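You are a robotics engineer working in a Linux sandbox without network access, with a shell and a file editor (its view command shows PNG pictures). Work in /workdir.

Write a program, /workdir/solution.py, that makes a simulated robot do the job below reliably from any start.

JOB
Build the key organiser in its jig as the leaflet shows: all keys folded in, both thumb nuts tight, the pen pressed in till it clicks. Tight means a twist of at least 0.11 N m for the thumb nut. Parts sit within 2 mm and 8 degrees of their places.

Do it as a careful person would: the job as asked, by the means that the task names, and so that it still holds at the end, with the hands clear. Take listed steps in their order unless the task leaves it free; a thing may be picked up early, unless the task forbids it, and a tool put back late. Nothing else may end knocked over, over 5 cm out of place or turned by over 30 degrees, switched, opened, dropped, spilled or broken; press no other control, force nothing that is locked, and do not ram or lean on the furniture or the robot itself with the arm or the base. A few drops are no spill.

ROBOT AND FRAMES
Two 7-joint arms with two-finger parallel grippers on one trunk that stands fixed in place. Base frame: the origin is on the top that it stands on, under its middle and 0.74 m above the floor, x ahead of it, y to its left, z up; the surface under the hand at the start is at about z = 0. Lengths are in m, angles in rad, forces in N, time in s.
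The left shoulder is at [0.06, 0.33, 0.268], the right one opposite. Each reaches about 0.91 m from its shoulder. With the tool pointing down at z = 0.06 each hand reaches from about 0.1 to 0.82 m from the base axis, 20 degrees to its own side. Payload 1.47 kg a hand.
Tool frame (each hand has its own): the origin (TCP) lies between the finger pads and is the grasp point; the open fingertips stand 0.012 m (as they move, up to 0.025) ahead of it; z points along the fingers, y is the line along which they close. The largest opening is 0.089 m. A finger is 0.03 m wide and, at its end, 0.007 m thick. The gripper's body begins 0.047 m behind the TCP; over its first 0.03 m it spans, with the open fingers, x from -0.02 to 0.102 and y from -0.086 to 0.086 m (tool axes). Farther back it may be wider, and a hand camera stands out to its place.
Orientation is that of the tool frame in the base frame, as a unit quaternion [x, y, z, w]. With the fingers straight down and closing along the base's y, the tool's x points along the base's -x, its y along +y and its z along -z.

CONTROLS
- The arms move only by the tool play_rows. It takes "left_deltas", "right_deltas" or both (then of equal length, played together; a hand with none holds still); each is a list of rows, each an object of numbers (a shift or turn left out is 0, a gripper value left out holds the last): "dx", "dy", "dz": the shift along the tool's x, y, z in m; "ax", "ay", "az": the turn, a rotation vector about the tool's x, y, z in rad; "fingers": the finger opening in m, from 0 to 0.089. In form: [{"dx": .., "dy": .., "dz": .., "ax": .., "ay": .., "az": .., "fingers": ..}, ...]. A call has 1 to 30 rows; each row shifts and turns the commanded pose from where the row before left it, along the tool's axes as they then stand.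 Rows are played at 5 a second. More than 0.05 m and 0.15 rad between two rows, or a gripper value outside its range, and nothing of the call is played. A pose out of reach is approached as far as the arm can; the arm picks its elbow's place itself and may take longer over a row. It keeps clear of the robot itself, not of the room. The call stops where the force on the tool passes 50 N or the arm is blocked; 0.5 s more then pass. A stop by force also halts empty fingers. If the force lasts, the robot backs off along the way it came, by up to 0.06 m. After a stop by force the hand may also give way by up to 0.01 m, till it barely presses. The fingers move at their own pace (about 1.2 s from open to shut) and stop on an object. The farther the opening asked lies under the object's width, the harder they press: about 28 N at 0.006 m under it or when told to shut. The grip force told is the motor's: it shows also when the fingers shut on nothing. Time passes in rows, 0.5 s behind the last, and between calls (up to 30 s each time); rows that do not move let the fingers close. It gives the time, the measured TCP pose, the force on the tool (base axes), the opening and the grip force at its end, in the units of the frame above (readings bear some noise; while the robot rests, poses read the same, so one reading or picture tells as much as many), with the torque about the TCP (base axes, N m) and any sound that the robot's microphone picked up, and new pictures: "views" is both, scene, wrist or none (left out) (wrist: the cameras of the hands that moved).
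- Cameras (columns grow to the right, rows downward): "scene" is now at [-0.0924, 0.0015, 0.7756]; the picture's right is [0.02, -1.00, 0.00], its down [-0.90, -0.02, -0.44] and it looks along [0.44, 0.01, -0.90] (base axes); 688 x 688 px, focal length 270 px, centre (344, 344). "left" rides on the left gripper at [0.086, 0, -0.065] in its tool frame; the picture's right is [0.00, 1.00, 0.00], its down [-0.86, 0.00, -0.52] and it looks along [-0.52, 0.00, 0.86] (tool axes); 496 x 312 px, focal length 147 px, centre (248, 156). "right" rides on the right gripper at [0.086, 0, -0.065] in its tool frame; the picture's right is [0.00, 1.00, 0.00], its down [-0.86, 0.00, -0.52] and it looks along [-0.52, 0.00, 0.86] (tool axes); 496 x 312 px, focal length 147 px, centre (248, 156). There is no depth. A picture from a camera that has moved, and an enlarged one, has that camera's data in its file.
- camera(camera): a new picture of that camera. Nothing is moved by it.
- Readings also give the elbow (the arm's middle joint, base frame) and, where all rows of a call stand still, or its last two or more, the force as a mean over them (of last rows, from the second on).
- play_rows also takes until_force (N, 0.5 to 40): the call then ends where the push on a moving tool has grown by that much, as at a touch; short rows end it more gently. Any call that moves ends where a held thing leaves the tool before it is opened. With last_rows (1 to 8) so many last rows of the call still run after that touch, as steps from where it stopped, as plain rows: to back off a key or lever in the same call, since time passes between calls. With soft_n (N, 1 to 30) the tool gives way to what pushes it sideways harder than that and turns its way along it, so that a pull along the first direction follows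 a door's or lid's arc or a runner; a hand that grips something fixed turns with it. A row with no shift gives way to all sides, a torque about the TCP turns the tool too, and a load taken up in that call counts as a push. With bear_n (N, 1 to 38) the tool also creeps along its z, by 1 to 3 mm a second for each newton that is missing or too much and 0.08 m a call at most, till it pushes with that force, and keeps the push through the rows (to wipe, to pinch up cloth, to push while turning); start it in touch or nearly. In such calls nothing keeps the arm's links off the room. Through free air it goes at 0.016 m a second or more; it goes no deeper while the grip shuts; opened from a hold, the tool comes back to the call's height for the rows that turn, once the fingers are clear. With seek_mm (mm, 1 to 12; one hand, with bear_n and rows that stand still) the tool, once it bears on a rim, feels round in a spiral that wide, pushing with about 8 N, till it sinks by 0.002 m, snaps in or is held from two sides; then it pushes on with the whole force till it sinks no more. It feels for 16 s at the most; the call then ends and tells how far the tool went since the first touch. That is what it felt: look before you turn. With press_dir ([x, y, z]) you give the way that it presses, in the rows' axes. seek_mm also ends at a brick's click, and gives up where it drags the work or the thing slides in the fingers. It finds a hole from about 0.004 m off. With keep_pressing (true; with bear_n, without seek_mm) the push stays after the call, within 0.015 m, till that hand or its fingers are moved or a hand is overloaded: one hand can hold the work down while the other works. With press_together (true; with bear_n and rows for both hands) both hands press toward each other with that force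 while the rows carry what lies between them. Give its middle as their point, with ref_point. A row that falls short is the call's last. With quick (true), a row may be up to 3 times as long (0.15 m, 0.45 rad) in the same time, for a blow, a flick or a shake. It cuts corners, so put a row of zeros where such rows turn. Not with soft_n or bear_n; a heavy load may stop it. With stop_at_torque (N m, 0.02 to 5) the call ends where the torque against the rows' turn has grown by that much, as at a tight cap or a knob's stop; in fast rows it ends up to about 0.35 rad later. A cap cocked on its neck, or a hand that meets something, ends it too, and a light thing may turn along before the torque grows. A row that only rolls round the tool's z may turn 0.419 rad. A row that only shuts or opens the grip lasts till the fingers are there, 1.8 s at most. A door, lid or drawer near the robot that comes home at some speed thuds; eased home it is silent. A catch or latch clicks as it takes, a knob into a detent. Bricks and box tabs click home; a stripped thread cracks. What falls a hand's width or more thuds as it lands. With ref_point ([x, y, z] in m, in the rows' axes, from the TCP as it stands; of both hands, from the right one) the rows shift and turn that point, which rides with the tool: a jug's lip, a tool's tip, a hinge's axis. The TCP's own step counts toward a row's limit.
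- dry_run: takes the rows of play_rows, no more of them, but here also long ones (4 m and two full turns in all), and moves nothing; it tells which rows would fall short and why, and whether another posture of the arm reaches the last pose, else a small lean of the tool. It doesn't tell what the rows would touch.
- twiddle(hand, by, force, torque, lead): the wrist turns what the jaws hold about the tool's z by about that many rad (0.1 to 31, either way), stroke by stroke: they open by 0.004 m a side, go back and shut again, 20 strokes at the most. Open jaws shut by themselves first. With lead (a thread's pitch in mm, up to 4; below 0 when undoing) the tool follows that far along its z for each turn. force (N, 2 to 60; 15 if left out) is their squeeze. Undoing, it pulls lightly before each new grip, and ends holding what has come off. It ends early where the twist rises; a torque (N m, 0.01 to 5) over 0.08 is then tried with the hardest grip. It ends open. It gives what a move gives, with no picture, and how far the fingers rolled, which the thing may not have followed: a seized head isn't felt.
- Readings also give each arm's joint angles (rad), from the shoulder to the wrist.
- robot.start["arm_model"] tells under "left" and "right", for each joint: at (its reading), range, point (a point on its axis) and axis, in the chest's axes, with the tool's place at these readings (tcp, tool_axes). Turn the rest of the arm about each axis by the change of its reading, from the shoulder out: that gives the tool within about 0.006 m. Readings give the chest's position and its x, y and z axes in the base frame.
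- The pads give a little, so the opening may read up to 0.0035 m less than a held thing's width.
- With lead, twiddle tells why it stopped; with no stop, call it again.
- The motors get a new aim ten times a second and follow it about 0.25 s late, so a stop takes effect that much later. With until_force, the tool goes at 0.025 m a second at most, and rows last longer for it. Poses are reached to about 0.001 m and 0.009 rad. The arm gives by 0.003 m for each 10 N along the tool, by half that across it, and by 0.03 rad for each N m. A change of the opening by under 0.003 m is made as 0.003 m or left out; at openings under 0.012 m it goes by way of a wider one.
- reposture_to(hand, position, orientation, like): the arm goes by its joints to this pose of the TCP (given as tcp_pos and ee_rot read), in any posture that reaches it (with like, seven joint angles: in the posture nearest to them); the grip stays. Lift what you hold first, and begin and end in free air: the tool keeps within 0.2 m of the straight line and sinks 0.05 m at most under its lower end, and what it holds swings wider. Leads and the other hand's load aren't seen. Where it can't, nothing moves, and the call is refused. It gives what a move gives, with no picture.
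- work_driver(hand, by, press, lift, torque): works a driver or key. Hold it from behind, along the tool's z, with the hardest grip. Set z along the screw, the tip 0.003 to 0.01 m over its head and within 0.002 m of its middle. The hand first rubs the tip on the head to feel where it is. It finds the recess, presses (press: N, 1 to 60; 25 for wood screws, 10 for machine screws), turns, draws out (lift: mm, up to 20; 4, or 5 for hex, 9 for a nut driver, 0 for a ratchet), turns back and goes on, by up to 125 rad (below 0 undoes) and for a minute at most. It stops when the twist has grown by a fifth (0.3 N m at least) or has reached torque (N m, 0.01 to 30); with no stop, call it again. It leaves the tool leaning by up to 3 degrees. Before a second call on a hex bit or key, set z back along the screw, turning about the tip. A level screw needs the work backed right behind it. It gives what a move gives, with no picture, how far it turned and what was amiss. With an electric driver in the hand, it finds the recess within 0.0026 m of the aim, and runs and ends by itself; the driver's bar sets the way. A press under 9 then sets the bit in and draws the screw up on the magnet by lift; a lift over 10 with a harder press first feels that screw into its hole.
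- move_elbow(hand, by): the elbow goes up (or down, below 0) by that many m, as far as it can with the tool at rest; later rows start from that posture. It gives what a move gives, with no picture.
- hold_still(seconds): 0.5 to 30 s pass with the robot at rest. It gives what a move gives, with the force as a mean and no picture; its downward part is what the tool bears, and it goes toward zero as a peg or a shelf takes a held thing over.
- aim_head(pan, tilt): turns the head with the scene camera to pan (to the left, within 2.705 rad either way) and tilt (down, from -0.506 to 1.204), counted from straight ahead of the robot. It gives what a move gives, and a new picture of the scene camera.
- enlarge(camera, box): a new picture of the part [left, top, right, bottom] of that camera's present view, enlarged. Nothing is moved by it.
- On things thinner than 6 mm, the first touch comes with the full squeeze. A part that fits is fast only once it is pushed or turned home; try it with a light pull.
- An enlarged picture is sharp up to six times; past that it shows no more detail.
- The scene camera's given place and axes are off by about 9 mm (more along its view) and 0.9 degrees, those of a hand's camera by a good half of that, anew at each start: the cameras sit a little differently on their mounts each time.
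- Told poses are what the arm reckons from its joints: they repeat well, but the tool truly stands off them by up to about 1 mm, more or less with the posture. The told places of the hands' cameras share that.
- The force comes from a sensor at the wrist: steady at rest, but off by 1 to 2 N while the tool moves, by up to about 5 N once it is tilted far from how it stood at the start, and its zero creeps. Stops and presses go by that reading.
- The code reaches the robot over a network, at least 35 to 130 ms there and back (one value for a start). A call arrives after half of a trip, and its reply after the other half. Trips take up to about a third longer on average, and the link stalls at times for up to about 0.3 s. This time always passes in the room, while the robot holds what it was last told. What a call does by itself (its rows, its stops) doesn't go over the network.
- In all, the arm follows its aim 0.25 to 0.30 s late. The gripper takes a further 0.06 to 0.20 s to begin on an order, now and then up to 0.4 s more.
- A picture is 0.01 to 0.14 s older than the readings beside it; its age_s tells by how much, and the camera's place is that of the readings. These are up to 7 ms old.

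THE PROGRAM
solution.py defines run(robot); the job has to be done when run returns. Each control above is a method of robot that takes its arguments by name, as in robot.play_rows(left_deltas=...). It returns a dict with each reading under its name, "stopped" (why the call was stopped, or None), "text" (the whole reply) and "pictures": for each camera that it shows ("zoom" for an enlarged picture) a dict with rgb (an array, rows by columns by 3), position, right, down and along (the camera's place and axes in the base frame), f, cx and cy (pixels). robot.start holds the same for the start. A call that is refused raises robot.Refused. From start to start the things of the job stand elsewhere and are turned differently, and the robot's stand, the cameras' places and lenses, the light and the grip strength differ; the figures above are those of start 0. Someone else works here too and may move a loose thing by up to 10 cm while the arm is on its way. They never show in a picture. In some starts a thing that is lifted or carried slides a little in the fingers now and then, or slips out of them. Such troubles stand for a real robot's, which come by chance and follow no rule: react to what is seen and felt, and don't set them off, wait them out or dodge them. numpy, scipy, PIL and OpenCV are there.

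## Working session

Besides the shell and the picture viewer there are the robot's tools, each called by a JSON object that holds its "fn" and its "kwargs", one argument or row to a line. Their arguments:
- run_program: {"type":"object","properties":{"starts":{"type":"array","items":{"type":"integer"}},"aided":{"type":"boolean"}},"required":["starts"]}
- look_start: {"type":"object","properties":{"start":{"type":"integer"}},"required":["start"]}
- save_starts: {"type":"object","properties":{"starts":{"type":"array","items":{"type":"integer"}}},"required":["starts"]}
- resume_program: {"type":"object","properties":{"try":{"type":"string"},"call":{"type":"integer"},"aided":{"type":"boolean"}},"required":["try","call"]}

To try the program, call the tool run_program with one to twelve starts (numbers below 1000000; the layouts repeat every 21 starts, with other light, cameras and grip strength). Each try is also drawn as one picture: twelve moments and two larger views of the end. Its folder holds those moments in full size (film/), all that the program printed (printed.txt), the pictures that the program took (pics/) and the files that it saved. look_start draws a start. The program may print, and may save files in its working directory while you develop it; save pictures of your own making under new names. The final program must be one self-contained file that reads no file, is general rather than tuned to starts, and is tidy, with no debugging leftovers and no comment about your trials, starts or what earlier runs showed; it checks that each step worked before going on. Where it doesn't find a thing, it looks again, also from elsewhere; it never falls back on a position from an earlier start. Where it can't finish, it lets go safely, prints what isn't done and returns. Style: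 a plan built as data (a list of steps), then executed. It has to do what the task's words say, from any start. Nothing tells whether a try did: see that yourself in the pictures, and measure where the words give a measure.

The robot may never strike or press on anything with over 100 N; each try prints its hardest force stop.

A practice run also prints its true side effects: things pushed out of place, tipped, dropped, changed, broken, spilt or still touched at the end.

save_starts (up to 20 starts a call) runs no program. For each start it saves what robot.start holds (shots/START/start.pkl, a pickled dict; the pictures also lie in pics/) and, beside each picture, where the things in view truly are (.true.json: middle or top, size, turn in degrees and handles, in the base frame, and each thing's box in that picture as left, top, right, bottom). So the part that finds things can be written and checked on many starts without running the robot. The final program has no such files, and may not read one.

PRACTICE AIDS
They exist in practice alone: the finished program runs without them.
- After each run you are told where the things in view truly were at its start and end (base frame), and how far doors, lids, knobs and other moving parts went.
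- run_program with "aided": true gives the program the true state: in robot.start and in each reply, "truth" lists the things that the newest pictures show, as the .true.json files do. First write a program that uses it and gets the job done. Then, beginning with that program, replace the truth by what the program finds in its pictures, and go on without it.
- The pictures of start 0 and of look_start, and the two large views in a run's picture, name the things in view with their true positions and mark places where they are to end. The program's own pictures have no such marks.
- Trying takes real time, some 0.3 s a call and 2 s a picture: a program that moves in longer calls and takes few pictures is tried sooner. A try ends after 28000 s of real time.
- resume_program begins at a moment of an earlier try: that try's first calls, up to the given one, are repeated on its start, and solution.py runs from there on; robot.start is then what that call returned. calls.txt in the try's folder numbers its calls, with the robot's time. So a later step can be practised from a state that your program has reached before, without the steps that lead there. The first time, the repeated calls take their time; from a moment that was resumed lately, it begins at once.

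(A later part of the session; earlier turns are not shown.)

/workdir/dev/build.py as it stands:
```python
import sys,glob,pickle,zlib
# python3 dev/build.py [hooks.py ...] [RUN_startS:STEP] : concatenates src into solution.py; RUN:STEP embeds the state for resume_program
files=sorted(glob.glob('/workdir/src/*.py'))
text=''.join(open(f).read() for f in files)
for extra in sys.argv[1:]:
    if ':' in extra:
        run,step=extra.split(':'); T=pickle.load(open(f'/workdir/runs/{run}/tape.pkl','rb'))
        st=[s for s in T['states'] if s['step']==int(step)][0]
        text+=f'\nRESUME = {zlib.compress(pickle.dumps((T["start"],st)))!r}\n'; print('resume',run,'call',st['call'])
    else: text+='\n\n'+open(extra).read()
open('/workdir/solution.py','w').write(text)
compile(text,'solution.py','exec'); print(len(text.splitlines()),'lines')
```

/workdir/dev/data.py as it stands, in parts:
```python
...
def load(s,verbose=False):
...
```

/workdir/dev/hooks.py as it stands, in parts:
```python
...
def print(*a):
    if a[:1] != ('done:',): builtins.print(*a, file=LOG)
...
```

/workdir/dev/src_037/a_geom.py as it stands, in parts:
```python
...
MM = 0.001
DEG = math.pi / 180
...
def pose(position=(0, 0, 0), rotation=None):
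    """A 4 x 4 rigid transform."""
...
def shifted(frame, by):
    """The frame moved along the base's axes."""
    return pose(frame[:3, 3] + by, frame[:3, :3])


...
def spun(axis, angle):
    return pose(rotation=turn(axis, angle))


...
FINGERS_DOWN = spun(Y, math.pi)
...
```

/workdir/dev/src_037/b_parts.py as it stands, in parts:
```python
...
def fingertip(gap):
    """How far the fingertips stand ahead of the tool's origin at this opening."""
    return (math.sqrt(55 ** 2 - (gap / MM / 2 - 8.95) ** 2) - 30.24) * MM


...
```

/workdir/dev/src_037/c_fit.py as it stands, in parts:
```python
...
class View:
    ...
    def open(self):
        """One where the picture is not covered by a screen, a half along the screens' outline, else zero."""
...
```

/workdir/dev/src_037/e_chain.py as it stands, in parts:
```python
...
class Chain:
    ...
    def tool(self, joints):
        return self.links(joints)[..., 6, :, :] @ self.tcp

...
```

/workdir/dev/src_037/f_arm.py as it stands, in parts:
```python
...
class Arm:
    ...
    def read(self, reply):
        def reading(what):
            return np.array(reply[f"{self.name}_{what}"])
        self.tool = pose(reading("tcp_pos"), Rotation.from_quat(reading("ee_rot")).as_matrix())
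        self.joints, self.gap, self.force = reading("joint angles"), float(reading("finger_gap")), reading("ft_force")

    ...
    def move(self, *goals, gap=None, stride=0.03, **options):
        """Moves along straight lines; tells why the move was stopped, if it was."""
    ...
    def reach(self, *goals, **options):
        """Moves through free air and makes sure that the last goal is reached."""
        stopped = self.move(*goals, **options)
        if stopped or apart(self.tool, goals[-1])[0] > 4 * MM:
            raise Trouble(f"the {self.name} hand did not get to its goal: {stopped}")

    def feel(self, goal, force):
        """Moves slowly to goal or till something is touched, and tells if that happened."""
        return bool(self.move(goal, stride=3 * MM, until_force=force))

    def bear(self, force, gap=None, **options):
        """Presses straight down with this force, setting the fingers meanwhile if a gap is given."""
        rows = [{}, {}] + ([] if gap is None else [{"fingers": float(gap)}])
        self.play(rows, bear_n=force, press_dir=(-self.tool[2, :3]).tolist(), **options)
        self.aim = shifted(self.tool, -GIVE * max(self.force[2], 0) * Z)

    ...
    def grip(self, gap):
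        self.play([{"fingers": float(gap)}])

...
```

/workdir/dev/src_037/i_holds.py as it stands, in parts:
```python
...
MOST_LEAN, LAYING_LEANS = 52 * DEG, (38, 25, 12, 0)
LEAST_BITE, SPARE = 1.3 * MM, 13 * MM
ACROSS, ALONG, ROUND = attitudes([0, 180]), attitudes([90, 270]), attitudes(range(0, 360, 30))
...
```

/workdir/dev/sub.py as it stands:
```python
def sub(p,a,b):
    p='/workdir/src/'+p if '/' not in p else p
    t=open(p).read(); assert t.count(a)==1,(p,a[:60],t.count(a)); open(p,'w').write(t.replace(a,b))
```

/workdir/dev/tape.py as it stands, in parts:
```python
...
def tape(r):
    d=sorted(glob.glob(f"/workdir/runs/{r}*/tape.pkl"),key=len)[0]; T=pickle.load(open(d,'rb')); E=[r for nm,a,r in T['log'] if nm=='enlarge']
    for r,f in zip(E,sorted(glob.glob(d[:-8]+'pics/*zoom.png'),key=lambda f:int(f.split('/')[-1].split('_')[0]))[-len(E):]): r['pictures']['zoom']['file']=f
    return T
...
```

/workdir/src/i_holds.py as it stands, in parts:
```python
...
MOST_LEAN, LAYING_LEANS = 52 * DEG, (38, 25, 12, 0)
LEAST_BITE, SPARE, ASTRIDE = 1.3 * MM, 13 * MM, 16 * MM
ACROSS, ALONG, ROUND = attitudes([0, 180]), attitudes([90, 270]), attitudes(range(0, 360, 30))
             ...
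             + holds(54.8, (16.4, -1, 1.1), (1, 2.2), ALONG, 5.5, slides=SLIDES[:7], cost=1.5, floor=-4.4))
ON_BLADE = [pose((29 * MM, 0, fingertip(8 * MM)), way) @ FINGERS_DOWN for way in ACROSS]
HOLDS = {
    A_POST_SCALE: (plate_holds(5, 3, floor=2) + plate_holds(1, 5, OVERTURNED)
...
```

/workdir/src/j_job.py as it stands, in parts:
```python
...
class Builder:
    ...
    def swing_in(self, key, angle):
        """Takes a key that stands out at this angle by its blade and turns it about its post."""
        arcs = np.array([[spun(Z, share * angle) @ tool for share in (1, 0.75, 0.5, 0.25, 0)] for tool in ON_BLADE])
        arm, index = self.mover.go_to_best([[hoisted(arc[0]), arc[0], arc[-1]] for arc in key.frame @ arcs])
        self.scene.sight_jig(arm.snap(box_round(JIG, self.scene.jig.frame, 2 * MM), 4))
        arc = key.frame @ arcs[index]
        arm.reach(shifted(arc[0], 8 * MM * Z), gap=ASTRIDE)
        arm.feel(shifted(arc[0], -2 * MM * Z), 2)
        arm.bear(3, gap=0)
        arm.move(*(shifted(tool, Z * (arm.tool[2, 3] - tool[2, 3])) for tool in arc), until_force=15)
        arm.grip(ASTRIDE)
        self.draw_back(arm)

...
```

{"fn": "run_program", "kwargs": {
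  "starts": [53,2,5,0,7,14],
  "aided": true
}}

```text
start 53: the program ran to its end; ended at 1197 s after 614 calls; force stops 0; side effects: none; picture: runs/039_start53/film.png
truly, at the start (base frame, m): key jig middle [0.289, 0.09, 0.009], turned 57.0 degrees; post scale middle [0.193, 0.282, 0.032], turned -128.0 degrees; brass door key middle [0.23, 0.308, 0.017], turned -91.0 degrees; brass door key middle [0.185, 0.307, 0.021], turned -90.0 degrees; steel door key middle [0.222, -0.23, 0.017], turned -94.0 degrees; steel door key middle [0.177, -0.227, 0.017], turned -94.0 degrees; liner plate middle [0.28, 0.28, 0.017], turned -90.0 degrees; spacer ring middle [0.23, 0.232, 0.018], turned -90.0 degrees; spacer ring middle [0.185, 0.232, 0.018], turned -90.0 degrees; pen scale middle [0.32, -0.265, 0.02], turned -94.0 degrees; thumb nut middle [0.197, -0.174, 0.014], turned 48.0 degrees; thumb nut middle [0.256, -0.354, 0.008], turned 102.0 degrees; mini pen middle [0.281, -0.168, 0.008], turned 90.0 degrees; key organiser leaflet middle [0.495, 0.079, 0.133], turned -86.0 degrees; key organiser parts board middle [0.26, 0.28, 0.009], turned -90.0 degrees; key organiser parts board middle [0.25, -0.26, 0.008], turned -94.0 degrees
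truly, at the end (base frame, m): key jig middle [0.289, 0.09, 0.009], turned 57.0 degrees; post scale middle [0.289, 0.089, 0.029], turned -123.0 degrees; brass door key middle [0.306, 0.114, 0.021], turned -123.0 degrees; brass door key middle [0.273, 0.063, 0.021], turned 58.0 degrees; liner plate middle [0.29, 0.089, 0.023], turned -123.0 degrees; spacer ring middle [0.315, 0.128, 0.028], turned -102.0 degrees; spacer ring middle [0.264, 0.049, 0.028], turned -126.0 degrees; pen scale middle [0.29, 0.089, 0.034], turned -123.0 degrees; thumb nut middle [0.263, 0.05, 0.044], turned 61.0 degrees; thumb nut middle [0.315, 0.129, 0.044], turned -153.0 degrees; mini pen middle [0.289, 0.088, 0.04], turned 57.0 degrees; key organiser leaflet middle [0.495, 0.079, 0.133], turned -86.0 degrees; key organiser parts board middle [0.26, 0.28, 0.009], turned -90.0 degrees; key organiser parts board middle [0.251, -0.259, 0.008], turned -94.0 degrees
END  #610 bore 24 {'seek_mm': 3} [290.1  88.1  64.2] [0.1 0.7 0.4] err [ 0.75  1.83 -0.12] t0 y57.0

start 2: the program ran to its end; ended at 1480 s after 862 calls; force stops 0; side effects: none; picture: runs/039_start2/film.png
truly, at the start (base frame, m): key jig middle [0.235, 0.142, 0.009], turned -55.0 degrees; post scale middle [0.257, 0.342, 0.028], turned 91.0 degrees; brass door key middle [0.267, 0.379, 0.014], turned -97.0 degrees; brass door key middle [0.233, 0.38, 0.017], turned -89.0 degrees; steel door key middle [0.282, -0.199, 0.017], turned -90.0 degrees; steel door key middle [0.237, -0.199, 0.017], turned -90.0 degrees; liner plate middle [0.328, 0.353, 0.017], turned -89.0 degrees; spacer ring middle [0.235, 0.304, 0.018], turned -89.0 degrees; pen scale middle [0.382, -0.226, 0.02], turned -90.0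 degrees; thumb nut middle [0.198, -0.219, 0.008], turned 70.0 degrees; thumb nut middle [0.389, -0.133, 0.008], turned -100.0 degrees; mini pen middle [0.295, -0.277, 0.011], turned -111.0 degrees; key organiser leaflet middle [0.537, 0.062, 0.133], turned -89.0 degrees; key organiser parts board middle [0.309, 0.353, 0.009], turned -89.0 degrees; key organiser parts board middle [0.312, -0.226, 0.008], turned -90.0 degrees
truly, at the end (base frame, m): key jig middle [0.235, 0.143, 0.009], turned -55.0 degrees; post scale middle [0.235, 0.142, 0.029], turned 126.0 degrees; brass door key middle [0.254, 0.117, 0.021], turned 126.0 degrees; brass door key middle [0.218, 0.167, 0.021], turned -53.0 degrees; liner plate middle [0.236, 0.142, 0.023], turned 126.0 degrees; spacer ring middle [0.208, 0.18, 0.028], turned -125.0 degrees; pen scale middle [0.234, 0.142, 0.034], turned -55.0 degrees; thumb nut middle [0.262, 0.104, 0.044], turned -27.0 degrees; thumb nut middle [0.208, 0.18, 0.044], turned -90.0 degrees; mini pen middle [0.235, 0.141, 0.04], turned 126.0 degrees; key organiser leaflet middle [0.537, 0.062, 0.133], turned -89.0 degrees; key organiser parts board middle [0.313, 0.361, 0.009], turned -90.0 degrees; key organiser parts board middle [0.312, -0.226, 0.008], turned -90.0 degrees
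END  #858 bore 24 {'seek_mm': 3} [234.3 140.5  64. ] [ 0.  -0.5  1.1] err [-0.56  0.71 -2.06] t1 y126.0

start 5: the program ran to its end; ended at 1033 s after 536 calls; force stops 0; side effects: none; picture: runs/039_start5/film.png
truly, at the start (base frame, m): key jig middle [0.198, -0.065, 0.009], turned -56.0 degrees; post scale middle [0.15, 0.149, 0.023], turned 77.0 degrees; brass door key middle [0.23, 0.208, 0.017], turned -90.0 degrees; brass door key middle [0.185, 0.208, 0.017], turned -90.0 degrees; steel door key middle [0.23, -0.332, 0.017], turned -90.0 degrees; steel door key middle [0.185, -0.332, 0.017], turned -90.0 degrees; liner plate middle [0.28, 0.18, 0.017], turned -90.0 degrees; spacer ring middle [0.23, 0.132, 0.018], turned -90.0 degrees; spacer ring middle [0.179, 0.135, 0.016], turned -98.0 degrees; pen scale middle [0.33, -0.36, 0.02], turned -90.0 degrees; thumb nut middle [0.146, -0.382, 0.008], turned -129.0 degrees; thumb nut middle [0.26, -0.438, 0.014], turned -117.0 degrees; mini pen middle [0.28, -0.359, 0.015], turned -90.0 degrees; key organiser leaflet middle [0.51, -0.037, 0.133], turned -88.0 degrees; key organiser parts board middle [0.26, 0.18, 0.009], turned -90.0 degrees; key organiser parts board middle [0.26, -0.36, 0.008], turned -90.0 degrees
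truly, at the end (base frame, m): key jig middle [0.201, -0.066, 0.009], turned -56.0 degrees; post scale middle [0.202, -0.066, 0.029], turned 124.0 degrees; brass door key middle [0.219, -0.092, 0.021], turned 127.0 degrees; steel door key middle [0.219, -0.092, 0.025], turned 124.0 degrees; liner plate middle [0.202, -0.066, 0.023], turned -56.0 degrees; spacer ring middle [0.176, -0.027, 0.028], turned -102.0 degrees; pen scale middle [0.202, -0.066, 0.034], turned -56.0 degrees; thumb nut middle [0.175, -0.027, 0.044], turned 9.0 degrees; thumb nut middle [0.228, -0.105, 0.044], turned -6.0 degrees; mini pen middle [0.201, -0.065, 0.04], turned -56.0 degrees; key organiser parts board middle [0.26, 0.18, 0.009], turned -90.0 degrees; key organiser leaflet middle [0.51, -0.037, 0.133], turned -88.0 degrees; key organiser parts board middle [0.26, -0.36, 0.008], turned -90.0 degrees
END  #532 bore 24 {'seek_mm': 3} [201.7 -66.9  64.3] [-2.1 -0.6  0. ] err [ 0.15 -1.5  -1.74] t0 y-56.0

start 0: the program ran to its end; ended at 450 s after 375 calls; force stops 0; side effects: none; picture: runs/039_start0/film.png
truly, at the start (base frame, m): key jig middle [0.259, 0.101, 0.009], turned -45.0 degrees; post scale middle [0.359, 0.305, 0.03], turned -81.0 degrees; brass door key middle [0.28, 0.358, 0.017], turned -90.0 degrees; brass door key middle [0.235, 0.358, 0.017], turned -90.0 degrees; steel door key middle [0.28, -0.182, 0.017], turned -90.0 degrees; steel door key middle [0.235, -0.182, 0.017], turned -90.0 degrees; liner plate middle [0.33, 0.33, 0.017], turned -90.0 degrees; spacer ring middle [0.28, 0.282, 0.018], turned -90.0 degrees; spacer ring middle [0.235, 0.282, 0.018], turned -90.0 degrees; pen scale middle [0.38, -0.21, 0.02], turned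 -90.0 degrees; thumb nut middle [0.197, -0.19, 0.008], turned -164.0 degrees; thumb nut middle [0.199, -0.272, 0.01], turned 180.0 degrees; mini pen middle [0.33, -0.209, 0.015], turned -90.0 degrees; key organiser leaflet middle [0.535, 0.118, 0.133], turned -92.0 degrees; key organiser parts board middle [0.31, 0.33, 0.009], turned -90.0 degrees; key organiser parts board middle [0.31, -0.21, 0.008], turned -90.0 degrees
truly, at the end (base frame, m): key jig middle [0.259, 0.101, 0.009], turned -45.0 degrees; post scale middle [0.259, 0.1, 0.029], turned 135.0 degrees; brass door key middle [0.231, 0.118, 0.021], turned -69.0 degrees; brass door key middle [0.281, 0.079, 0.021], turned 134.0 degrees; steel door key middle [0.28, -0.182, 0.017], turned -90.0 degrees; steel door key middle [0.235, -0.182, 0.017], turned -90.0 degrees; liner plate middle [0.33, 0.33, 0.017], turned -90.0 degrees; spacer ring middle [0.28, 0.282, 0.018], turned -90.0 degrees; spacer ring middle [0.235, 0.282, 0.018], turned -90.0 degrees; pen scale middle [0.38, -0.21, 0.02], turned -90.0 degrees; thumb nut middle [0.197, -0.19, 0.008], turned -164.0 degrees; thumb nut middle [0.199, -0.272, 0.01], turned 180.0 degrees; mini pen middle [0.33, -0.209, 0.015], turned -90.0 degrees; key organiser parts board middle [0.31, 0.33, 0.009], turned -90.0 degrees; key organiser leaflet middle [0.535, 0.118, 0.133], turned -92.0 degrees; key organiser parts board middle [0.31, -0.21, 0.008], turned -90.0 degrees
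END NOT DONE: press the pen in till it clicks

start 7: the program ran to its end; ended at 1157 s after 603 calls; force stops 0; side effects: none; picture: runs/039_start7/film.png
truly, at the start (base frame, m): key jig middle [0.253, -0.176, 0.009], turned 138.0 degrees; post scale middle [0.339, 0.09, 0.026], turned 175.0 degrees; brass door key middle [0.278, 0.186, 0.017], turned -94.0 degrees; brass door key middle [0.233, 0.189, 0.017], turned -94.0 degrees; steel door key middle [0.262, -0.338, 0.017], turned -94.0 degrees; steel door key middle [0.217, -0.335, 0.017], turned -94.0 degrees; liner plate middle [0.326, 0.153, 0.025], turned -94.0 degrees; spacer ring middle [0.273, 0.11, 0.018], turned -94.0 degrees; pen scale middle [0.36, -0.372, 0.02], turned -94.0 degrees; thumb nut middle [0.257, -0.414, 0.014], turned -94.0 degrees; thumb nut middle [0.204, -0.43, 0.014], turned 107.0 degrees; mini pen middle [0.271, -0.464, 0.007], turned 172.0 degrees; key organiser leaflet middle [0.56, -0.045, 0.133], turned -91.0 degrees; key organiser parts board middle [0.306, 0.156, 0.009], turned -94.0 degrees; key organiser parts board middle [0.29, -0.368, 0.008], turned -94.0 degrees
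truly, at the end (base frame, m): key jig middle [0.253, -0.176, 0.009], turned 138.0 degrees; post scale middle [0.253, -0.176, 0.029], turned 138.0 degrees; liner plate middle [0.254, -0.176, 0.023], turned -42.0 degrees; pen scale middle [0.254, -0.176, 0.034], turned -42.0 degrees; thumb nut middle [0.218, -0.144, 0.044], turned -120.0 degrees; thumb nut middle [0.288, -0.207, 0.044], turned 20.0 degrees; mini pen middle [0.253, -0.175, 0.04], turned -42.0 degrees; key organiser parts board middle [0.29, -0.368, 0.008], turned -94.0 degrees; key organiser parts board middle [0.306, 0.156, 0.009], turned -94.0 degrees; key organiser leaflet middle [0.56, -0.045, 0.133], turned -91.0 degrees
END  #599 bore 24 {'seek_mm': 3} [ 255.  -176.6   65.1] [-0.4 -0.2  0.5] err [ 2.02 -0.24 -2.2 ] t0 y-42.0

start 14: the program ran to its end; ended at 1054 s after 578 calls; force stops 0; side effects: none; picture: runs/039_start14/film.png
truly, at the start (base frame, m): key jig middle [0.279, 0.13, 0.009], turned 25.0 degrees; post scale middle [0.277, 0.331, 0.035], turned 134.0 degrees; brass door key middle [0.28, 0.358, 0.017], turned -90.0 degrees; brass door key middle [0.235, 0.358, 0.017], turned -90.0 degrees; steel door key middle [0.282, -0.233, 0.017], turned -89.0 degrees; steel door key middle [0.237, -0.233, 0.017], turned -89.0 degrees; liner plate middle [0.33, 0.33, 0.017], turned -90.0 degrees; spacer ring middle [0.28, 0.282, 0.018], turned -90.0 degrees; spacer ring middle [0.235, 0.282, 0.018], turned -90.0 degrees; pen scale middle [0.382, -0.259, 0.02], turned -89.0 degrees; thumb nut middle [0.224, -0.285, 0.014], turned 179.0 degrees; thumb nut middle [0.25, -0.125, 0.006], turned -178.0 degrees; mini pen middle [0.418, -0.359, 0.007], turned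 -37.0 degrees; key organiser leaflet middle [0.546, 0.0, 0.133], turned -89.0 degrees; key organiser parts board middle [0.31, 0.33, 0.009], turned -90.0 degrees; key organiser parts board middle [0.312, -0.26, 0.008], turned -89.0 degrees
truly, at the end (base frame, m): key jig middle [0.279, 0.13, 0.009], turned 25.0 degrees; post scale middle [0.28, 0.13, 0.029], turned -155.0 degrees; brass door key middle [0.307, 0.143, 0.021], turned -155.0 degrees; brass door key middle [0.251, 0.117, 0.021], turned 26.0 degrees; steel door key middle [0.308, 0.142, 0.025], turned -155.0 degrees; steel door key middle [0.251, 0.117, 0.025], turned 26.0 degrees; liner plate middle [0.28, 0.13, 0.023], turned -155.0 degrees; spacer ring middle [0.322, 0.149, 0.028], turned -122.0 degrees; spacer ring middle [0.236, 0.11, 0.028], turned -128.0 degrees; pen scale middle [0.28, 0.129, 0.034], turned -155.0 degrees; thumb nut middle [0.237, 0.11, 0.044], turned -148.0 degrees; thumb nut middle [0.322, 0.15, 0.044], turned 104.0 degrees; mini pen middle [0.281, 0.13, 0.04], turned -155.0 degrees; key organiser parts board middle [0.31, 0.33, 0.009], turned -90.0 degrees; key organiser parts board middle [0.312, -0.26, 0.008], turned -89.0 degrees; key organiser leaflet middle [0.546, 0.0, 0.133], turned -89.0 degrees
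END  #575 bore 24 {} [280.3 129.   70.2] [-7.4  6.  23.2] None
```

```bash
cd /workdir; for s in 53 2 5 0 7 14; do echo "== $s"; grep -v "confirm\| over \|closed\| held \|lies\|seated\|stock\|twiddle\|lowered\|jig True\|bore\|STEP" runs/039_start$s/log.txt | cut -c1-170 | head -50; done
```

```text
== 53
 #16 fixtures ['jig 1.04 [290, 89, 9] t0', 'parts b 1.14 [261, 279, 4] t0', 'parts b 1.27 [250, -261, 4] t0', 'leaflet 0.95 [496, 78, 132] t0']
  #108 reposture_to refused: it found no way there; nothing moved
 #142 INJECT -25
 #153 arc from gap 0.0 z 22.6 F [ 0.4 -0.3  4.6]
 #156 INJECT 14
 #165 arc from gap 0.0 z 22.6 F [0.3 0.  5.6]
 #177 swing brass key 1.2 seat yaw -123.3 like 1.66 at 0: 1.32 err [-0.03 -0.07  0.08] t0 y-123.0
 #177 swing brass key 1.6 seat yaw 56.7 like 1.44 at 0: 1.33 err [-0.28  0.31  0.16] t0 y58.0
  #334 play_rows says ['the right tool went since the first touch: [0.0007, -0.0033, 0.0006]']
 #340 INJECT 14
 #350 arc from gap 0.0 z 26.5 F [-1.  -1.8  3.5]
 #353 INJECT 40
 #363 arc from gap 8.1 z 24.6 F [-0.3 -0.3  2.9]
 #372 swing steel key 0.3 seat yaw -123.0 like 1.87 at 0: 1.89 err [-0.65 -0.85 -0.7 ] t0 y-123.0
 #372 swing steel key 0.8 seat yaw 57.0 like 1.64 at 0: 1.75 err [-0.2   1.08 -0.62] t0 y58.0
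the thumb nut is not where it was seen
the pen is not where it was seen
 #569 laid pen 2.30 [301, -80, 9] t90
 #599 handed over
  #610 play_rows says ['the right tool went since the first touch: [-0.0001, -0.0016, -0.0016]', 'heard: snap']
rss 510 calls 614 cpu 279 time 1196.8
== 2
 #16 fixtures ['jig 1.12 [234, 143, 9] t0', 'parts b 1.32 [306, 356, 4] t0', 'parts b 1.48 [313, -226, 4] t0', 'leaflet 1.01 [537, 65, 132] t0']
 #154 INJECT 6
 #163 arc from gap 0.0 z 22.3 F [-0.3  0.8  3.6]
 #166 INJECT -40
 #175 arc from gap 7.9 z 20.8 F [-0.8  0.4  3.2]
 #184 swing brass key 2.1 seat yaw -54.6 like 1.47 at 0: 1.15 err [ 0.5  -0.56  0.59] t0 y-52.0
 #184 swing brass key -9.0 seat yaw 125.4 like 1.56 at 0: 0.63 err [ 0.66 -0.37  0.6 ] t0 y117.0
 #193 arc from gap 0.0 z 22.4 F [-0.2  0.5  2.5]
a brass key stood out by 9 degrees
 #203 swing brass key 1.9 seat yaw -54.8 like 1.46 at 0: 1.05 err [-0.64 -0.53  0.75] t0 y-52.0
 #203 swing brass key -11.5 seat yaw 125.2 like 1.57 at 0: 0.69 err [ 0.03 -0.13  0.75] t0 y114.0
 #212 arc from gap 0.0 z 22.3 F [ 0.2 -0.5  5.4]
a brass key stood out by 11 degrees
 #221 swing brass key 2.4 seat yaw -54.7 like 1.61 at 0: 1.37 err [-0.1  -0.35 -0.33] t0 y-52.0
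 #221 swing brass key -14.3 seat yaw 125.3 like 1.59 at 0: 0.56 err [-0.73  0.31 -0.29] t0 y112.0
 #230 arc from gap 0.0 z 22.7 F [-0.7 -1.6  2.7]
a brass key stood out by 14 degrees
 #240 swing brass key 2.4 seat yaw -54.8 like 1.56 at 0: 1.14 err [-0.98 -0.28  0.  ] t0 y-52.0
 #240 swing brass key -17.6 seat yaw 125.2 like 1.29 at 0: 0.49 err [-0.77 -0.35  0.05] t0 y108.0
 #253 arc from gap 0.0 z 22.6 F [0.  0.  7.5]
a brass key stood out by 18 degrees
 #263 swing brass key 2.4 seat yaw -54.7 like 1.54 at 0: 1.13 err [-0.12 -0.57 -0.15] t0 y-52.0
 #263 swing brass key -20.8 seat yaw 125.3 like 1.56 at 0: 0.46 err [ 0.01 -0.35 -0.09] t0 y106.0
 #271 arc from gap 0.0 z 22.4 F [-0.1  0.1  4.7]
a brass key stood out by 21 degrees
 #280 swing brass key 2.5 seat yaw -54.7 like 1.54 at 0: 1.12 err [-1.04 -0.43  0.04] t0 y-52.0
 #280 swing brass key -20.9 seat yaw 125.3 like 1.51 at 0: 0.51 err [-0.9  -0.23  0.08] t0 y105.0
 #289 arc from gap 7.9 z 20.6 F [-0.8  0.4  3.8]
 #290 arc to gap 7.9 F [0.  0.  0.6] None
a brass key stood out by 21 degrees
 #299 swing brass key 2.4 seat yaw -54.7 like 1.54 at 0: 1.24 err [-0.99 -0.36 -0.12] t0 y-52.0
 #299 swing brass key 0.4 seat yaw 125.3 like 1.69 at 0: 1.73 err [-0.38  0.26 -0.08] t0 y126.0
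  #328 play_rows says ['the left tool went since the first touch: [-0.0009, 0.002, 0.0002]']
the fingers did not close on the spacer ring as they should
  #435 reposture_to refused: it found no way there; nothing moved
  #436 reposture_to refused: it found no way there; nothing moved
  #437 reposture_to refused: it found no way there; nothing moved
  #438 reposture_to refused: it found no way there; nothing moved
  #439 reposture_to refused: it found no way there; nothing moved
  #440 reposture_to refused: it found no way there; nothing moved
the spacer ring cannot be taken: there is no room for the fingers
the spacer ring cannot be taken: there is no room for the fingers
the fingers did not close on the spacer ring as they should
the spacer ring is not where it was seen
the spacer ring cannot be taken: there is no room for the fingers
the spacer ring cannot be taken: there is no room for the fingers
the spacer ring is not where it was seen
 #639 laid spacer  2.50 [340, -60, 8] t51
 #667 INJECT 14
 #676 arc from gap 0.0 z 26.5 F [0.5 0.1 5.6]
== 5
 #16 fixtures ['jig 0.84 [197, -66, 9] t0', 'parts b 1.22 [262, 179, 4] t0', 'parts b 0.95 [260, -362, 4] t0', 'leaflet 0.82 [509, -39, 132] t0']
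  #34 reposture_to refused: it found no way there; nothing moved
 #123 INJECT -6
 #131 arc from gap 0.0 z 22.7 F [-0.9 -0.3  5.8]
 #134 INJECT -6
 #142 arc from gap 0.0 z 22.5 F [-1.6  0.4  5.4]
 #153 swing brass key 2.4 seat yaw -56.2 like 1.55 at 0: 1.19 err [-0.83  0.69 -0.17] t0 y-54.0
 #153 swing brass key 5.2 seat yaw 123.8 like 1.67 at 0: 1.16 err [ 0.39  1.64 -0.25] t0 y129.0
 #162 arc from gap 0.0 z 22.6 F [-1.   0.9  2.6]
a brass key stood out by 5 degrees
 #172 swing brass key 2.4 seat yaw -55.7 like 1.58 at 0: 1.23 err [-0.37  0.92 -0.16] t0 y-53.0
 #172 swing brass key 3.5 seat yaw 124.3 like 1.58 at 0: 1.68 err [-1.35  0.43 -0.23] t0 y127.0
  #198 play_rows says ['the right tool went since the first touch: [0.0028, -0.0013, 0.0002]']
  #207 reposture_to refused: it found no way there; nothing moved
 #333 INJECT 9
 #343 arc from gap 0.0 z 26.3 F [ 0.3 -0.4  5.2]
 #346 INJECT -9
 #354 arc from gap 8.1 z 24.3 F [-0.1  0.7  3.4]
 #355 arc to gap 8.1 F [ 0.2  0.3 -0.2] None
 #363 swing steel key 0.2 seat yaw -55.5 like 1.93 at 0: 1.94 err [ 1.5   0.75 -1.08] t0 y-55.0
 #363 swing steel key -9.0 seat yaw 124.5 like 1.95 at 0: 1.14 err [-0.7   0.67 -1.09] t0 y116.0
 #372 arc from gap 8.1 z 24.7 F [-0.8 -0.6  3.4]
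 #373 arc to gap 8.1 F [-0.4 -0.1 -1. ] None
a steel key stood out by 9 degrees
 #382 swing steel key 0.1 seat yaw -55.6 like 1.74 at 0: 1.75 err [ 0.17  0.34 -1.14] t0 y-56.0
 #382 swing steel key 0.0 seat yaw 124.4 like 2.15 at 0: 2.15 err [-0.36  1.9  -1.15] t0 y124.0
 #438 laid thumb n 3.29 [340, -80, 6] t0
  #532 play_rows says ['the right tool went since the first touch: [0.0019, -0.002, -0.0034]', 'heard: snap']
rss 596 calls 536 cpu 137 time 1033.0
== 0
 #17 fixtures ['jig 0.96 [261, 101, 9] t0', 'parts b 1.15 [332, 310, 4] t0', 'parts b 1.38 [312, -210, 4] t0', 'leaflet 0.78 [538, 117, 132] t0']
the post scale slipped out of the fingers
  #128 play_rows says ['the left tool went since the first touch: [-0.0005, 0.002, 0.0001]']
 #162 INJECT -9
 #170 arc from gap 7.9 z 20.5 F [-0.7  0.4  3.1]
 #171 arc to gap 7.9 F [-0.2  0.6  0.3] None
 #173 INJECT 9
 #181 arc from gap 0.0 z 22.7 F [-0.5  0.5  5.5]
 #191 swing brass key -9.0 seat yaw -45.4 like 1.63 at 0: 1.31 err [ 1.08 -1.17  1.01] t0 y-54.0
 #200 arc from gap 0.0 z 22.7 F [-1.   0.8  5.9]
a brass key stood out by 9 degrees
 #210 swing brass key -8.8 seat yaw -45.0 like 1.59 at 0: 1.23 err [1.79 0.32 0.95] t0 y-54.0
 #219 arc from gap 7.9 z 20.7 F [-0.7  0.4  3.3]
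a brass key stood out by 9 degrees
 #228 swing brass key -15.0 seat yaw -44.9 like 1.69 at 0: 1.09 err [1.29 0.71 0.21] t0 y-60.0
 #238 arc from gap 0.0 z 23.1 F [-0.7 -1.   5.4]
a brass key stood out by 15 degrees
 #248 swing brass key -18.2 seat yaw -44.9 like 1.70 at 0: 1.05 err [1.47 0.12 0.38] t0 y-63.0
 #257 arc from gap 0.0 z 22.6 F [-0.5  0.   5.6]
a brass key stood out by 18 degrees
 #267 swing brass key -17.2 seat yaw -45.0 like 1.64 at 0: 0.83 err [0.73 1.23 0.34] t0 y-62.0
 #275 arc from gap 0.0 z 22.7 F [-0.5  0.7  5.5]
a brass key stood out by 17 degrees
 #284 swing brass key -18.4 seat yaw -44.9 like 1.69 at 0: 0.82 err [1.09 1.23 0.38] t0 y-63.0
 #294 arc from gap 7.9 z 21.1 F [-0.7 -0.5  2.8]
a brass key stood out by 18 degrees
 #304 swing brass key -19.2 seat yaw -44.9 like 1.66 at 0: 1.01 err [1.08 1.   0.44] t0 y-64.0
 #312 arc from gap 0.0 z 22.9 F [0.3 1.7 3.1]
a brass key stood out by 19 degrees
 #322 swing brass key -16.6 seat yaw -45.0 like 1.62 at 0: 1.07 err [ 1.42 -0.07  0.87] t0 y-61.0
 #330 arc from gap 0.0 z 22.8 F [ 0.4 -0.6  5.5]
a brass key stood out by 17 degrees
 #340 swing brass key -22.9 seat yaw -44.8 like 1.78 at 0: 0.82 err [0.03 0.8  0.19] t0 y-68.0
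 #348 arc from gap 0.0 z 22.9 F [-0.4  1.3  4.4]
a brass key stood out by 23 degrees
 #357 swing brass key -21.5 seat yaw -45.2 like 1.65 at 0: 0.77 err [0.9  1.3  0.29] t0 y-67.0
 #370 arc from gap 0.0 z 23.1 F [ 0.8 -0.5  2.5]
a brass key stood out by 22 degrees
NOT DONE: have both brass keys folded in
NOT DONE: put the liner on the posts
NOT DONE: put a steel key on its post
NOT DONE: put a steel key on its post
NOT DONE: put a spacer ring on its post
NOT DONE: put a spacer ring on its post
NOT DONE: have both steel keys folded in
NOT DONE: put the pen scale on the posts, slot up
NOT DONE: screw a thumb nut on tight
NOT DONE: screw a thumb nut on tight
NOT DONE: press the pen in till it clicks
rss 555 calls 375 cpu 104 time 449.9
== 7
 #16 fixtures ['jig 1.19 [251, -175, 9] t0', 'parts b 1.55 [305, 156, 4] t0', 'parts b 1.10 [287, -369, 4] t0', 'leaflet 0.85 [560, -47, 132] t0']
 #117 INJECT -9
 #126 arc from gap 0.0 z 22.5 F [0.3 0.7 4.9]
 #127 arc to gap 0.0 F [0.9 0.7 3. ] None
 #129 INJECT 40
 #137 arc from gap 0.0 z 22.5 F [ 0.5 -0.5  3.2]
 #138 arc to gap 0.0 F [0.  2.  3.5] None
 #144 swing brass key -0.7 seat yaw -42.5 like 1.61 at 0: 1.72 err [ 0.05 -0.97  0.34] t0 y-43.0
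 #144 swing brass key 17.4 seat yaw 137.5 like 1.27 at 0: 0.51 err [-0.51 -1.21  0.32] t0 y155.0
 #153 arc from gap 8.0 z 20.4 F [1.5 0.5 2.1]
a brass key stood out by 17 degrees
 #161 swing brass key 0.3 seat yaw -42.3 like 1.83 at 0: 1.84 err [0.81 0.31 0.46] t0 y-42.0
 #161 swing brass key 22.5 seat yaw 137.7 like 1.79 at 0: 0.70 err [-0.39  0.61  0.46] t0 y161.0
 #169 arc from gap 0.0 z 22.6 F [ 1.  -0.4  4.6]
a brass key stood out by 22 degrees
 #176 swing brass key 0.3 seat yaw -42.4 like 1.77 at 0: 1.81 err [ 0.79 -0.27  0.51] t0 y-42.0
 #176 swing brass key 11.9 seat yaw 137.6 like 1.71 at 0: 0.83 err [0.85 0.75 0.54] t0 y150.0
 #184 arc from gap 0.0 z 22.6 F [0.3 0.  5.7]
 #185 arc to gap 0.0 F [ 0.3 -0.9  2. ] None
a brass key stood out by 12 degrees
 #191 swing brass key 0.2 seat yaw -42.2 like 1.85 at 0: 1.85 err [ 0.42 -0.49  0.3 ] t0 y-42.0
 #191 swing brass key 9.6 seat yaw 137.8 like 1.75 at 0: 0.91 err [-0.04  0.23  0.32] t0 y148.0
 #200 arc from gap 0.0 z 22.5 F [ 0.7 -0.9  6.6]
a brass key stood out by 10 degrees
 #208 swing brass key 0.3 seat yaw -42.6 like 1.77 at 0: 1.81 err [1.31 0.08 0.2 ] t0 y-42.0
 #208 swing brass key 9.9 seat yaw 137.4 like 1.62 at 0: 0.80 err [-0.47 -0.55  0.19] t0 y148.0
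 #217 arc from gap 0.0 z 22.6 F [1.2 0.6 4.4]
a brass key stood out by 10 degrees
 #225 swing brass key 0.2 seat yaw -42.7 like 1.80 at 0: 1.81 err [ 0.98 -0.01  0.3 ] t0 y-42.0
 #225 swing brass key 12.3 seat yaw 137.3 like 1.67 at 0: 0.74 err [0.72 0.66 0.33] t0 y150.0
 #233 arc from gap 8.0 z 20.6 F [0.6 0.1 2.9]
 #234 arc to gap 8.0 F [ 2.2 -2.2  1.5] None
a brass key stood out by 12 degrees
 #241 swing brass key 0.2 seat yaw -42.8 like 1.74 at 0: 1.75 err [1.44 0.66 0.62] t0 y-42.0
 #241 swing brass key 0.1 seat yaw 137.2 like 1.83 at 0: 1.83 err [1.24 1.11 0.56] t0 y137.0
 #395 INJECT 9
 #404 arc from gap 8.0 z 24.7 F [0.8 0.4 0.6]
 #405 arc to gap 8.0 F [0.3 0.9 2.3] None
 #407 INJECT 6
 #415 arc from gap 8.0 z 24.6 F [ 0.9 -0.6  3.6]
 #416 arc to gap 8.0 F [ 0.8  0.6 -0.2] None
 #423 swing steel key 8.5 seat yaw -42.0 like 1.90 at 0: 1.33 err [ 0.18  0.3  -0.32] t0 y-34.0
 #432 arc from gap 0.0 z 26.6 F [1.5 0.3 2.3]
a steel key stood out by 8 degrees
 #440 swing steel key 6.1 seat yaw -42.1 like 1.91 at 0: 1.25 err [ 0.03  0.12 -0.41] t0 y-36.0
 #448 arc from gap 8.0 z 24.8 F [1.  0.3 2.5]
 #449 arc to gap 8.0 F [-0.3  0.3 -0.1] None
a steel key stood out by 6 degrees
 #458 swing steel key -0.5 seat yaw -41.8 like 1.88 at 0: 1.78 err [ 1.65  0.47 -0.17] t0 y-42.0
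 #458 swing steel key 3.0 seat yaw 138.2 like 1.69 at 0: 1.60 err [-0.27  0.19 -0.23] t0 y141.0
== 14
 #17 fixtures ['jig 0.93 [279, 131, 9] t0', 'parts b 1.11 [310, 331, 4] t0', 'parts b 1.45 [312, -259, 4] t0', 'leaflet 0.86 [546, 2, 132] t0']
the brass key slipped out of the fingers
 #155 INJECT -14
 #164 arc from gap 0.0 z 22.6 F [-0.4  1.3  7.1]
 #167 INJECT 14
 #175 arc from gap 8.0 z 20.6 F [-0.6  1.   3.1]
 #183 swing brass key 1.3 seat yaw -155.8 like 1.59 at 0: 1.17 err [0.79 0.42 0.76] t0 y-154.0
 #183 swing brass key 0.2 seat yaw 24.2 like 1.67 at 0: 1.62 err [ 1.88 -0.26  0.89] t0 y25.0
  #302 play_rows says ['the right tool went since the first touch: [0.0011, 0.0, 0.0001]']
 #342 INJECT 9
 #351 arc from gap 8.0 z 25.0 F [-0.4  0.1  0.4]
 #352 arc to gap 8.0 F [-1.7  0.9  4.9] None
 #354 INJECT -25
 #362 arc from gap 8.0 z 24.7 F [-1.8  1.3  5.6]
 #363 arc to gap 8.0 F [-0.4  0.2 -0.4] None
 #370 swing steel key 8.2 seat yaw -155.0 like 2.00 at 0: 0.74 err [0.46 0.19 0.07] t0 y-147.0
 #379 arc from gap 8.0 z 24.7 F [-0.6  0.3  2.1]
 #380 arc to gap 8.0 F [-0.7 -0.2 -0.3] None
a steel key stood out by 8 degrees
 #387 swing steel key 3.7 seat yaw -154.8 like 0.98 at 0: 1.45 err [ 1.42 -2.21  0.15] t0 y-155.0
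 #387 swing steel key -24.4 seat yaw 25.2 like 2.18 at 0: 0.71 err [ 1.22 -0.06  0.22] t0 y1.0
 #395 arc from gap 0.0 z 27.1 F [-0.2  0.5  5.6]
 #396 arc to gap 0.0 F [ 0.4 -1.3  2.9] None
a steel key stood out by 24 degrees
 #402 swing steel key -0.6 seat yaw -154.9 like 1.73 at 0: 1.61 err [ 1.1   0.12 -0.05] t0 y-155.0
 #402 swing steel key -10.1 seat yaw 25.1 like 1.54 at 0: 0.81 err [0.85 1.3  0.03] t0 y15.0
 #410 arc from gap 8.0 z 25.3 F [-0.3  0.6  3.2]
 #411 arc to gap 8.0 F [ 1.5  0.4 -0.3] None
a steel key stood out by 10 degrees
 #417 swing steel key -0.7 seat yaw -154.9 like 1.23 at 0: 1.58 err [-0.21  0.97  0.06] t0 y-155.0
 #417 swing steel key 0.4 seat yaw 25.1 like 1.67 at 0: 1.52 err [ 1.5  -0.04  0.12] t0 y26.0
 #554 handed over
  #564 play_rows says ['the left tool went since the first touch: [0.0011, -0.0003, 0.0003]']
  #575 play_rows says ['heard: snap']
rss 522 calls 578 cpu 150 time 1054.0
```

```bash
cd /workdir; cat dev/kin.py | head -30; cat > /tmp/t1.py <<'EOF'
import pickle,sys,numpy as np
np.set_printoptions(precision=2,suppress=True,linewidth=200)
T=pickle.load(open(f'/workdir/runs/{sys.argv[1]}/tape.pkl','rb'))
for a,b in [map(int,x.split('-')) for x in sys.argv[2:]]:
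  for i in range(a-1,b):
    n,k,r=T['log'][i]
    if n!='play_rows' or isinstance(r,str): continue
    h='left' if 'left_deltas' in k else 'right'
    print(i+1,h,len(k[h+'_deltas']),{x:v for x,v in k.items() if 'delt' not in x and x!='press_dir'},[q.get('fingers') for q in k[h+'_deltas'] if 'fingers' in q],np.array(r[h+'_tcp_pos'])*1000,r[h+'_finger_gap'],r[h+'_ft_force'],r[h+'_ft_torque'],str(r['stopped'])[:70])
  print()
EOF
python3 /tmp/t1.py 039_start0 167-172 178-183 197-202 216-221 235-240
```

```text
# kinematic stand-in for the robot: planning tests without pictures
exec(open('/workdir/dev/tape.py').read())
import copy
def unpack(d):
    t=Thing(KINDS[d['kind']],d['frame'].copy(),d['merit']); t.seat=d['seat']
    if d['shape']: t.shape=dict(B=BRASS_BOARD,S=STEEL_BOARD)[d['shape']]
    return t
class Kin:
    class Refused(Exception): pass
    def __init__(s,start,reply=None):
        s.start=dict(start); s.start['pictures']={k:dict(p,rgb=np.zeros(p['rgb'] if isinstance(p['rgb'],tuple) else p['rgb'].shape,'u1')) for k,p in start['pictures'].items()}
        s.r=dict(reply or start); s.n=0; s.low=9
    def attach(s,b):
        s.b=b; s.arm={a.name:a for a in b.arms}
        for a in b.arms: a.read(s.r); a.aim=a.tool
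    def put(s,h,tool,j):
        s.r=dict(s.r); s.r.update({h+'_tcp_pos':tool[:3,3].tolist(),h+'_ee_rot':quaternion(tool),h+'_joint angles':list(j),'stopped':None,'text':''}); s.n+=1; return s.r
    def reposture_to(s,hand,position,orientation,like): return s.put(hand,pose(position,Rotation.from_quat(orientation).as_matrix()),like)
    def walk(s,a):
        h='left' if 'left_deltas' in a else 'right'; arm=s.arm[h]; t=pose(s.r[h+'_tcp_pos'],Rotation.from_quat(s.r[h+'_ee_rot']).as_matrix()); j=np.array([s.r[h+'_joint angles']]); ok=True; gap=None
        for row in a[h+'_deltas']:
            t=t@pose([row.get(c,0) for c in('dx','dy','dz')],turn([row.get(c,0) for c in('ax','ay','az')],1)); gap=row.get('fingers',gap)
        j,re=arm.chain.solve(t[None],j)
        return h,t,j[0],bool(re[0]),gap
    def dry_run(s,**a): return dict(text='' if s.walk(a)[3] else 'short')
    def play_rows(s,**a):
        h,t,j,ok,gap=s.walk(a)
        if not ok: s.short=getattr(s,'short',0)+1
        r=s.put(h,t,j)
        if gap is not None: r[h+'_finger_gap']=gap or getattr(s,'width',0)
168 right 2 {} [0.016] [245.7 114.5  52.9] 0.0163 [-0.2, 0.7, 0.2] [-0.09, -0.05, 0.01] None
169 right 4 {'until_force': 2} [] [246.6 114.5  45.3] 0.0163 [-0.3, 0.2, 0.7] [-0.07, -0.04, 0.01] stopped in row 4 (right hand): the force on the tool changed by as muc
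170 right 3 {'bear_n': 3} [0.0] [246.6 114.6  45. ] 0.0079 [-0.7, 0.4, 3.1] [-0.11, -0.03, 0.03] None
171 right 5 {'until_force': 15} [] [242.9 111.3  45.2] 0.0079 [-0.2, 0.6, 0.3] [-0.1, -0.04, 0.01] None
172 right 1 {} [0.016] [242.8 111.3  45.3] 0.0163 [-0.5, 0.6, 0.5] [-0.1, -0.04, 0.01] None

179 right 2 {} [0.016] [271.3  88.3  53.1] 0.0168 [-0.2, 0.7, 0.1] [-0.09, -0.04, 0.01] None
180 right 4 {'until_force': 2} [] [271.3  88.4  45.3] 0.0168 [-0.3, 0.4, 0.3] [-0.06, -0.05, 0.01] stopped in row 4 (right hand): the force on the tool changed by as muc
181 right 3 {'bear_n': 3} [0.0] [271.9  89.7  46.7] 0.0 [-0.5, 0.5, 5.5] [-0.13, -0.05, 0.01] None
182 right 5 {'until_force': 15} [] [268.7  84.9  47. ] 0.0 [0.0, 1.0, 0.4] [-0.08, -0.01, 0.02] stopped in row 4 (right hand): the held thing left the tool; the comma
183 right 1 {} [0.016] [268.7  84.9  47.7] 0.0156 [-0.8, 0.3, 2.1] [-0.1, -0.05, 0.0] None

198 right 2 {} [0.016] [243.1 111.5  52.3] 0.0161 [-0.2, 0.7, 0.2] [-0.08, -0.05, 0.01] None
199 right 4 {'until_force': 2} [] [243.2 111.4  45.6] 0.0161 [-0.5, 0.7, 0.9] [-0.1, -0.05, 0.01] stopped in row 4 (right hand): the force on the tool changed by as muc
200 right 3 {'bear_n': 3} [0.0] [243.1 112.3  46.7] 0.0 [-1.0, 0.8, 5.9] [-0.11, -0.04, 0.01] None
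201 right 5 {'until_force': 15} [] [245.2 112.1  46.8] 0.0 [-0.3, 0.7, 0.6] [-0.09, -0.05, 0.01] stopped in row 4 (right hand): the held thing left the tool; the comma
202 right 1 {} [0.016] [245.4 112.3  47.5] 0.0161 [0.0, 1.2, 1.8] [-0.12, -0.07, 0.01] None

217 right 2 {} [0.016] [242.8 111.4  53.3] 0.0161 [-0.3, 0.7, 0.3] [-0.1, -0.06, 0.01] None
218 right 4 {'until_force': 2} [] [242.1 110.9  45.3] 0.0161 [-0.4, 0.4, 0.7] [-0.07, -0.06, 0.02] stopped in row 4 (right hand): the force on the tool changed by as muc
219 right 3 {'bear_n': 3} [0.0] [242.4 110.9  45.2] 0.0079 [-0.7, 0.4, 3.3] [-0.05, 0.0, 0.03] None
220 right 5 {'until_force': 15} [] [243.  111.7  46.9] 0.0 [-0.1, 1.2, 3.7] [-0.08, -0.04, 0.01] stopped in row 3 (right hand): the force on the tool changed by as muc
221 right 1 {} [0.016] [242.9 111.4  47.2] 0.0161 [0.0, 1.3, 3.6] [-0.11, -0.05, 0.01] None

236 left 2 {} [0.016] [241.3 108.2  53. ] 0.0163 [0.5, 0.1, 0.2] [-0.02, 0.06, 0.0] None
237 left 4 {'until_force': 2} [] [240.5 108.2  45.5] 0.0163 [0.0, 0.1, 0.8] [0.06, 0.0, 0.0] stopped in row 4 (left hand): the force on the tool changed by as much
238 left 3 {'bear_n': 3} [0.0] [241.5 107.3  47.1] 0.0 [-0.7, -1.0, 5.4] [0.07, 0.1, 0.0] None
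239 left 5 {'until_force': 15} [] [243.3 111.7  47. ] 0.0 [0.0, -0.6, 0.4] [0.08, 0.0, 0.0] stopped in row 4 (left hand): the held thing left the tool; the comman
240 left 1 {} [0.016] [243.7 111.3  47.9] 0.0156 [1.0, -0.4, 2.0] [0.04, -0.02, 0.0] None
```

```bash
cd /workdir; cat > /tmp/e2.py <<'EOF'
exec(open('/workdir/dev/sub.py').read())
J='j_job.py'
sub(J,'''        """Takes a key that stands out at this angle by its blade and turns it about its post."""
        arcs = np.array([[spun(Z, share * angle) @ tool for share in (1, 0.75, 0.5, 0.25, 0)] for tool in ON_BLADE])
''','''        """Sets the open fingers astride the blade of a key that stands out at this angle, and pushes it round its post."""
        angles = np.linspace(angle, -math.copysign(PLAY_ASTRIDE, angle), 5)
        arcs = np.array([[spun(Z, each) @ tool for each in angles] for tool in ASTRIDE_BLADE])
''')
sub(J,'''        arm.reach(shifted(arc[0], 8 * MM * Z), gap=ASTRIDE)
        arm.feel(shifted(arc[0], -2 * MM * Z), 2)
        arm.bear(3, gap=0)
        arm.move(*(shifted(tool, Z * (arm.tool[2, 3] - tool[2, 3])) for tool in arc), until_force=15)
        arm.grip(ASTRIDE)
''','''        arm.reach(shifted(arc[0], 8 * MM * Z), gap=GAP_ASTRIDE)
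        arm.feel(shifted(arc[0], -2 * MM * Z), 2)
        arm.bear(2)
        arm.move(*(shifted(tool, Z * (arm.aim[2, 3] - tool[2, 3])) for tool in arc), until_force=15)
''')
sub('i_holds.py','''ON_BLADE = [pose((29 * MM, 0, fingertip(8 * MM)), way) @ FINGERS_DOWN for way in ACROSS]
''','''GAP_ASTRIDE, PLAY_ASTRIDE = 16 * MM, 6 * DEG
ASTRIDE_BLADE = [pose((31 * MM, 0, fingertip(GAP_ASTRIDE)), way) @ FINGERS_DOWN for way in ACROSS]
''')
sub('i_holds.py',"LEAST_BITE, SPARE, ASTRIDE = 1.3 * MM, 13 * MM, 16 * MM","LEAST_BITE, SPARE = 1.3 * MM, 13 * MM")
EOF
python3 /tmp/e2.py
cat > dev/inject2.py <<'EOF'
# dev only: several rounds of skewing and mending, then stop
_fi = fold_in
def rounds(s, step):
    for k in range(4):
        DONE_INJ.clear(); DONE_INJ.update(range(k * 3))
        for a in range(6):
            try: _fi(s, step); break
            except Trouble as t: print(t)
        s.mover.failures = []
    raise SystemExit
PLAN = [st._replace(method=rounds) if st.method is _fi else st for st in PLAN]
EOF
python3 dev/build.py dev/hooks.py dev/inject.py dev/inject2.py 039_start0:3
```

```text
resume 039_start0 call 162
2541 lines
```

{"fn": "resume_program", "kwargs": {
  "try": "039_start0",
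  "call": 162,
  "aided": true
}}

```text
start 0: the program ran to its end; ended at 484 s after 251 calls; force stops 0; side effects: none; picture: runs/040_start0/film.png
truly, at the start (base frame, m): key jig middle [0.259, 0.101, 0.009], turned -45.0 degrees; post scale middle [0.359, 0.305, 0.03], turned -81.0 degrees; brass door key middle [0.28, 0.358, 0.017], turned -90.0 degrees; brass door key middle [0.235, 0.358, 0.017], turned -90.0 degrees; steel door key middle [0.28, -0.182, 0.017], turned -90.0 degrees; steel door key middle [0.235, -0.182, 0.017], turned -90.0 degrees; liner plate middle [0.33, 0.33, 0.017], turned -90.0 degrees; spacer ring middle [0.28, 0.282, 0.018], turned -90.0 degrees; spacer ring middle [0.235, 0.282, 0.018], turned -90.0 degrees; pen scale middle [0.38, -0.21, 0.02], turned -90.0 degrees; thumb nut middle [0.197, -0.19, 0.008], turned -164.0 degrees; thumb nut middle [0.199, -0.272, 0.01], turned 180.0 degrees; mini pen middle [0.33, -0.209, 0.015], turned -90.0 degrees; key organiser leaflet middle [0.535, 0.118, 0.133], turned -92.0 degrees; key organiser parts board middle [0.31, 0.33, 0.009], turned -90.0 degrees; key organiser parts board middle [0.31, -0.21, 0.008], turned -90.0 degrees
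truly, at the end (base frame, m): key jig middle [0.259, 0.101, 0.009], turned -45.0 degrees; post scale middle [0.26, 0.101, 0.029], turned 135.0 degrees; brass door key middle [0.237, 0.124, 0.021], turned -46.0 degrees; brass door key middle [0.282, 0.079, 0.021], turned 136.0 degrees; steel door key middle [0.28, -0.182, 0.017], turned -90.0 degrees; steel door key middle [0.235, -0.182, 0.017], turned -90.0 degrees; liner plate middle [0.33, 0.33, 0.017], turned -90.0 degrees; spacer ring middle [0.28, 0.282, 0.018], turned -90.0 degrees; spacer ring middle [0.235, 0.282, 0.018], turned -90.0 degrees; pen scale middle [0.38, -0.21, 0.02], turned -90.0 degrees; thumb nut middle [0.197, -0.19, 0.008], turned -164.0 degrees; thumb nut middle [0.199, -0.272, 0.01], turned 180.0 degrees; mini pen middle [0.33, -0.209, 0.015], turned -90.0 degrees; key organiser parts board middle [0.31, 0.33, 0.009], turned -90.0 degrees; key organiser leaflet middle [0.535, 0.118, 0.133], turned -92.0 degrees; key organiser parts board middle [0.31, -0.21, 0.008], turned -90.0 degrees
END
```

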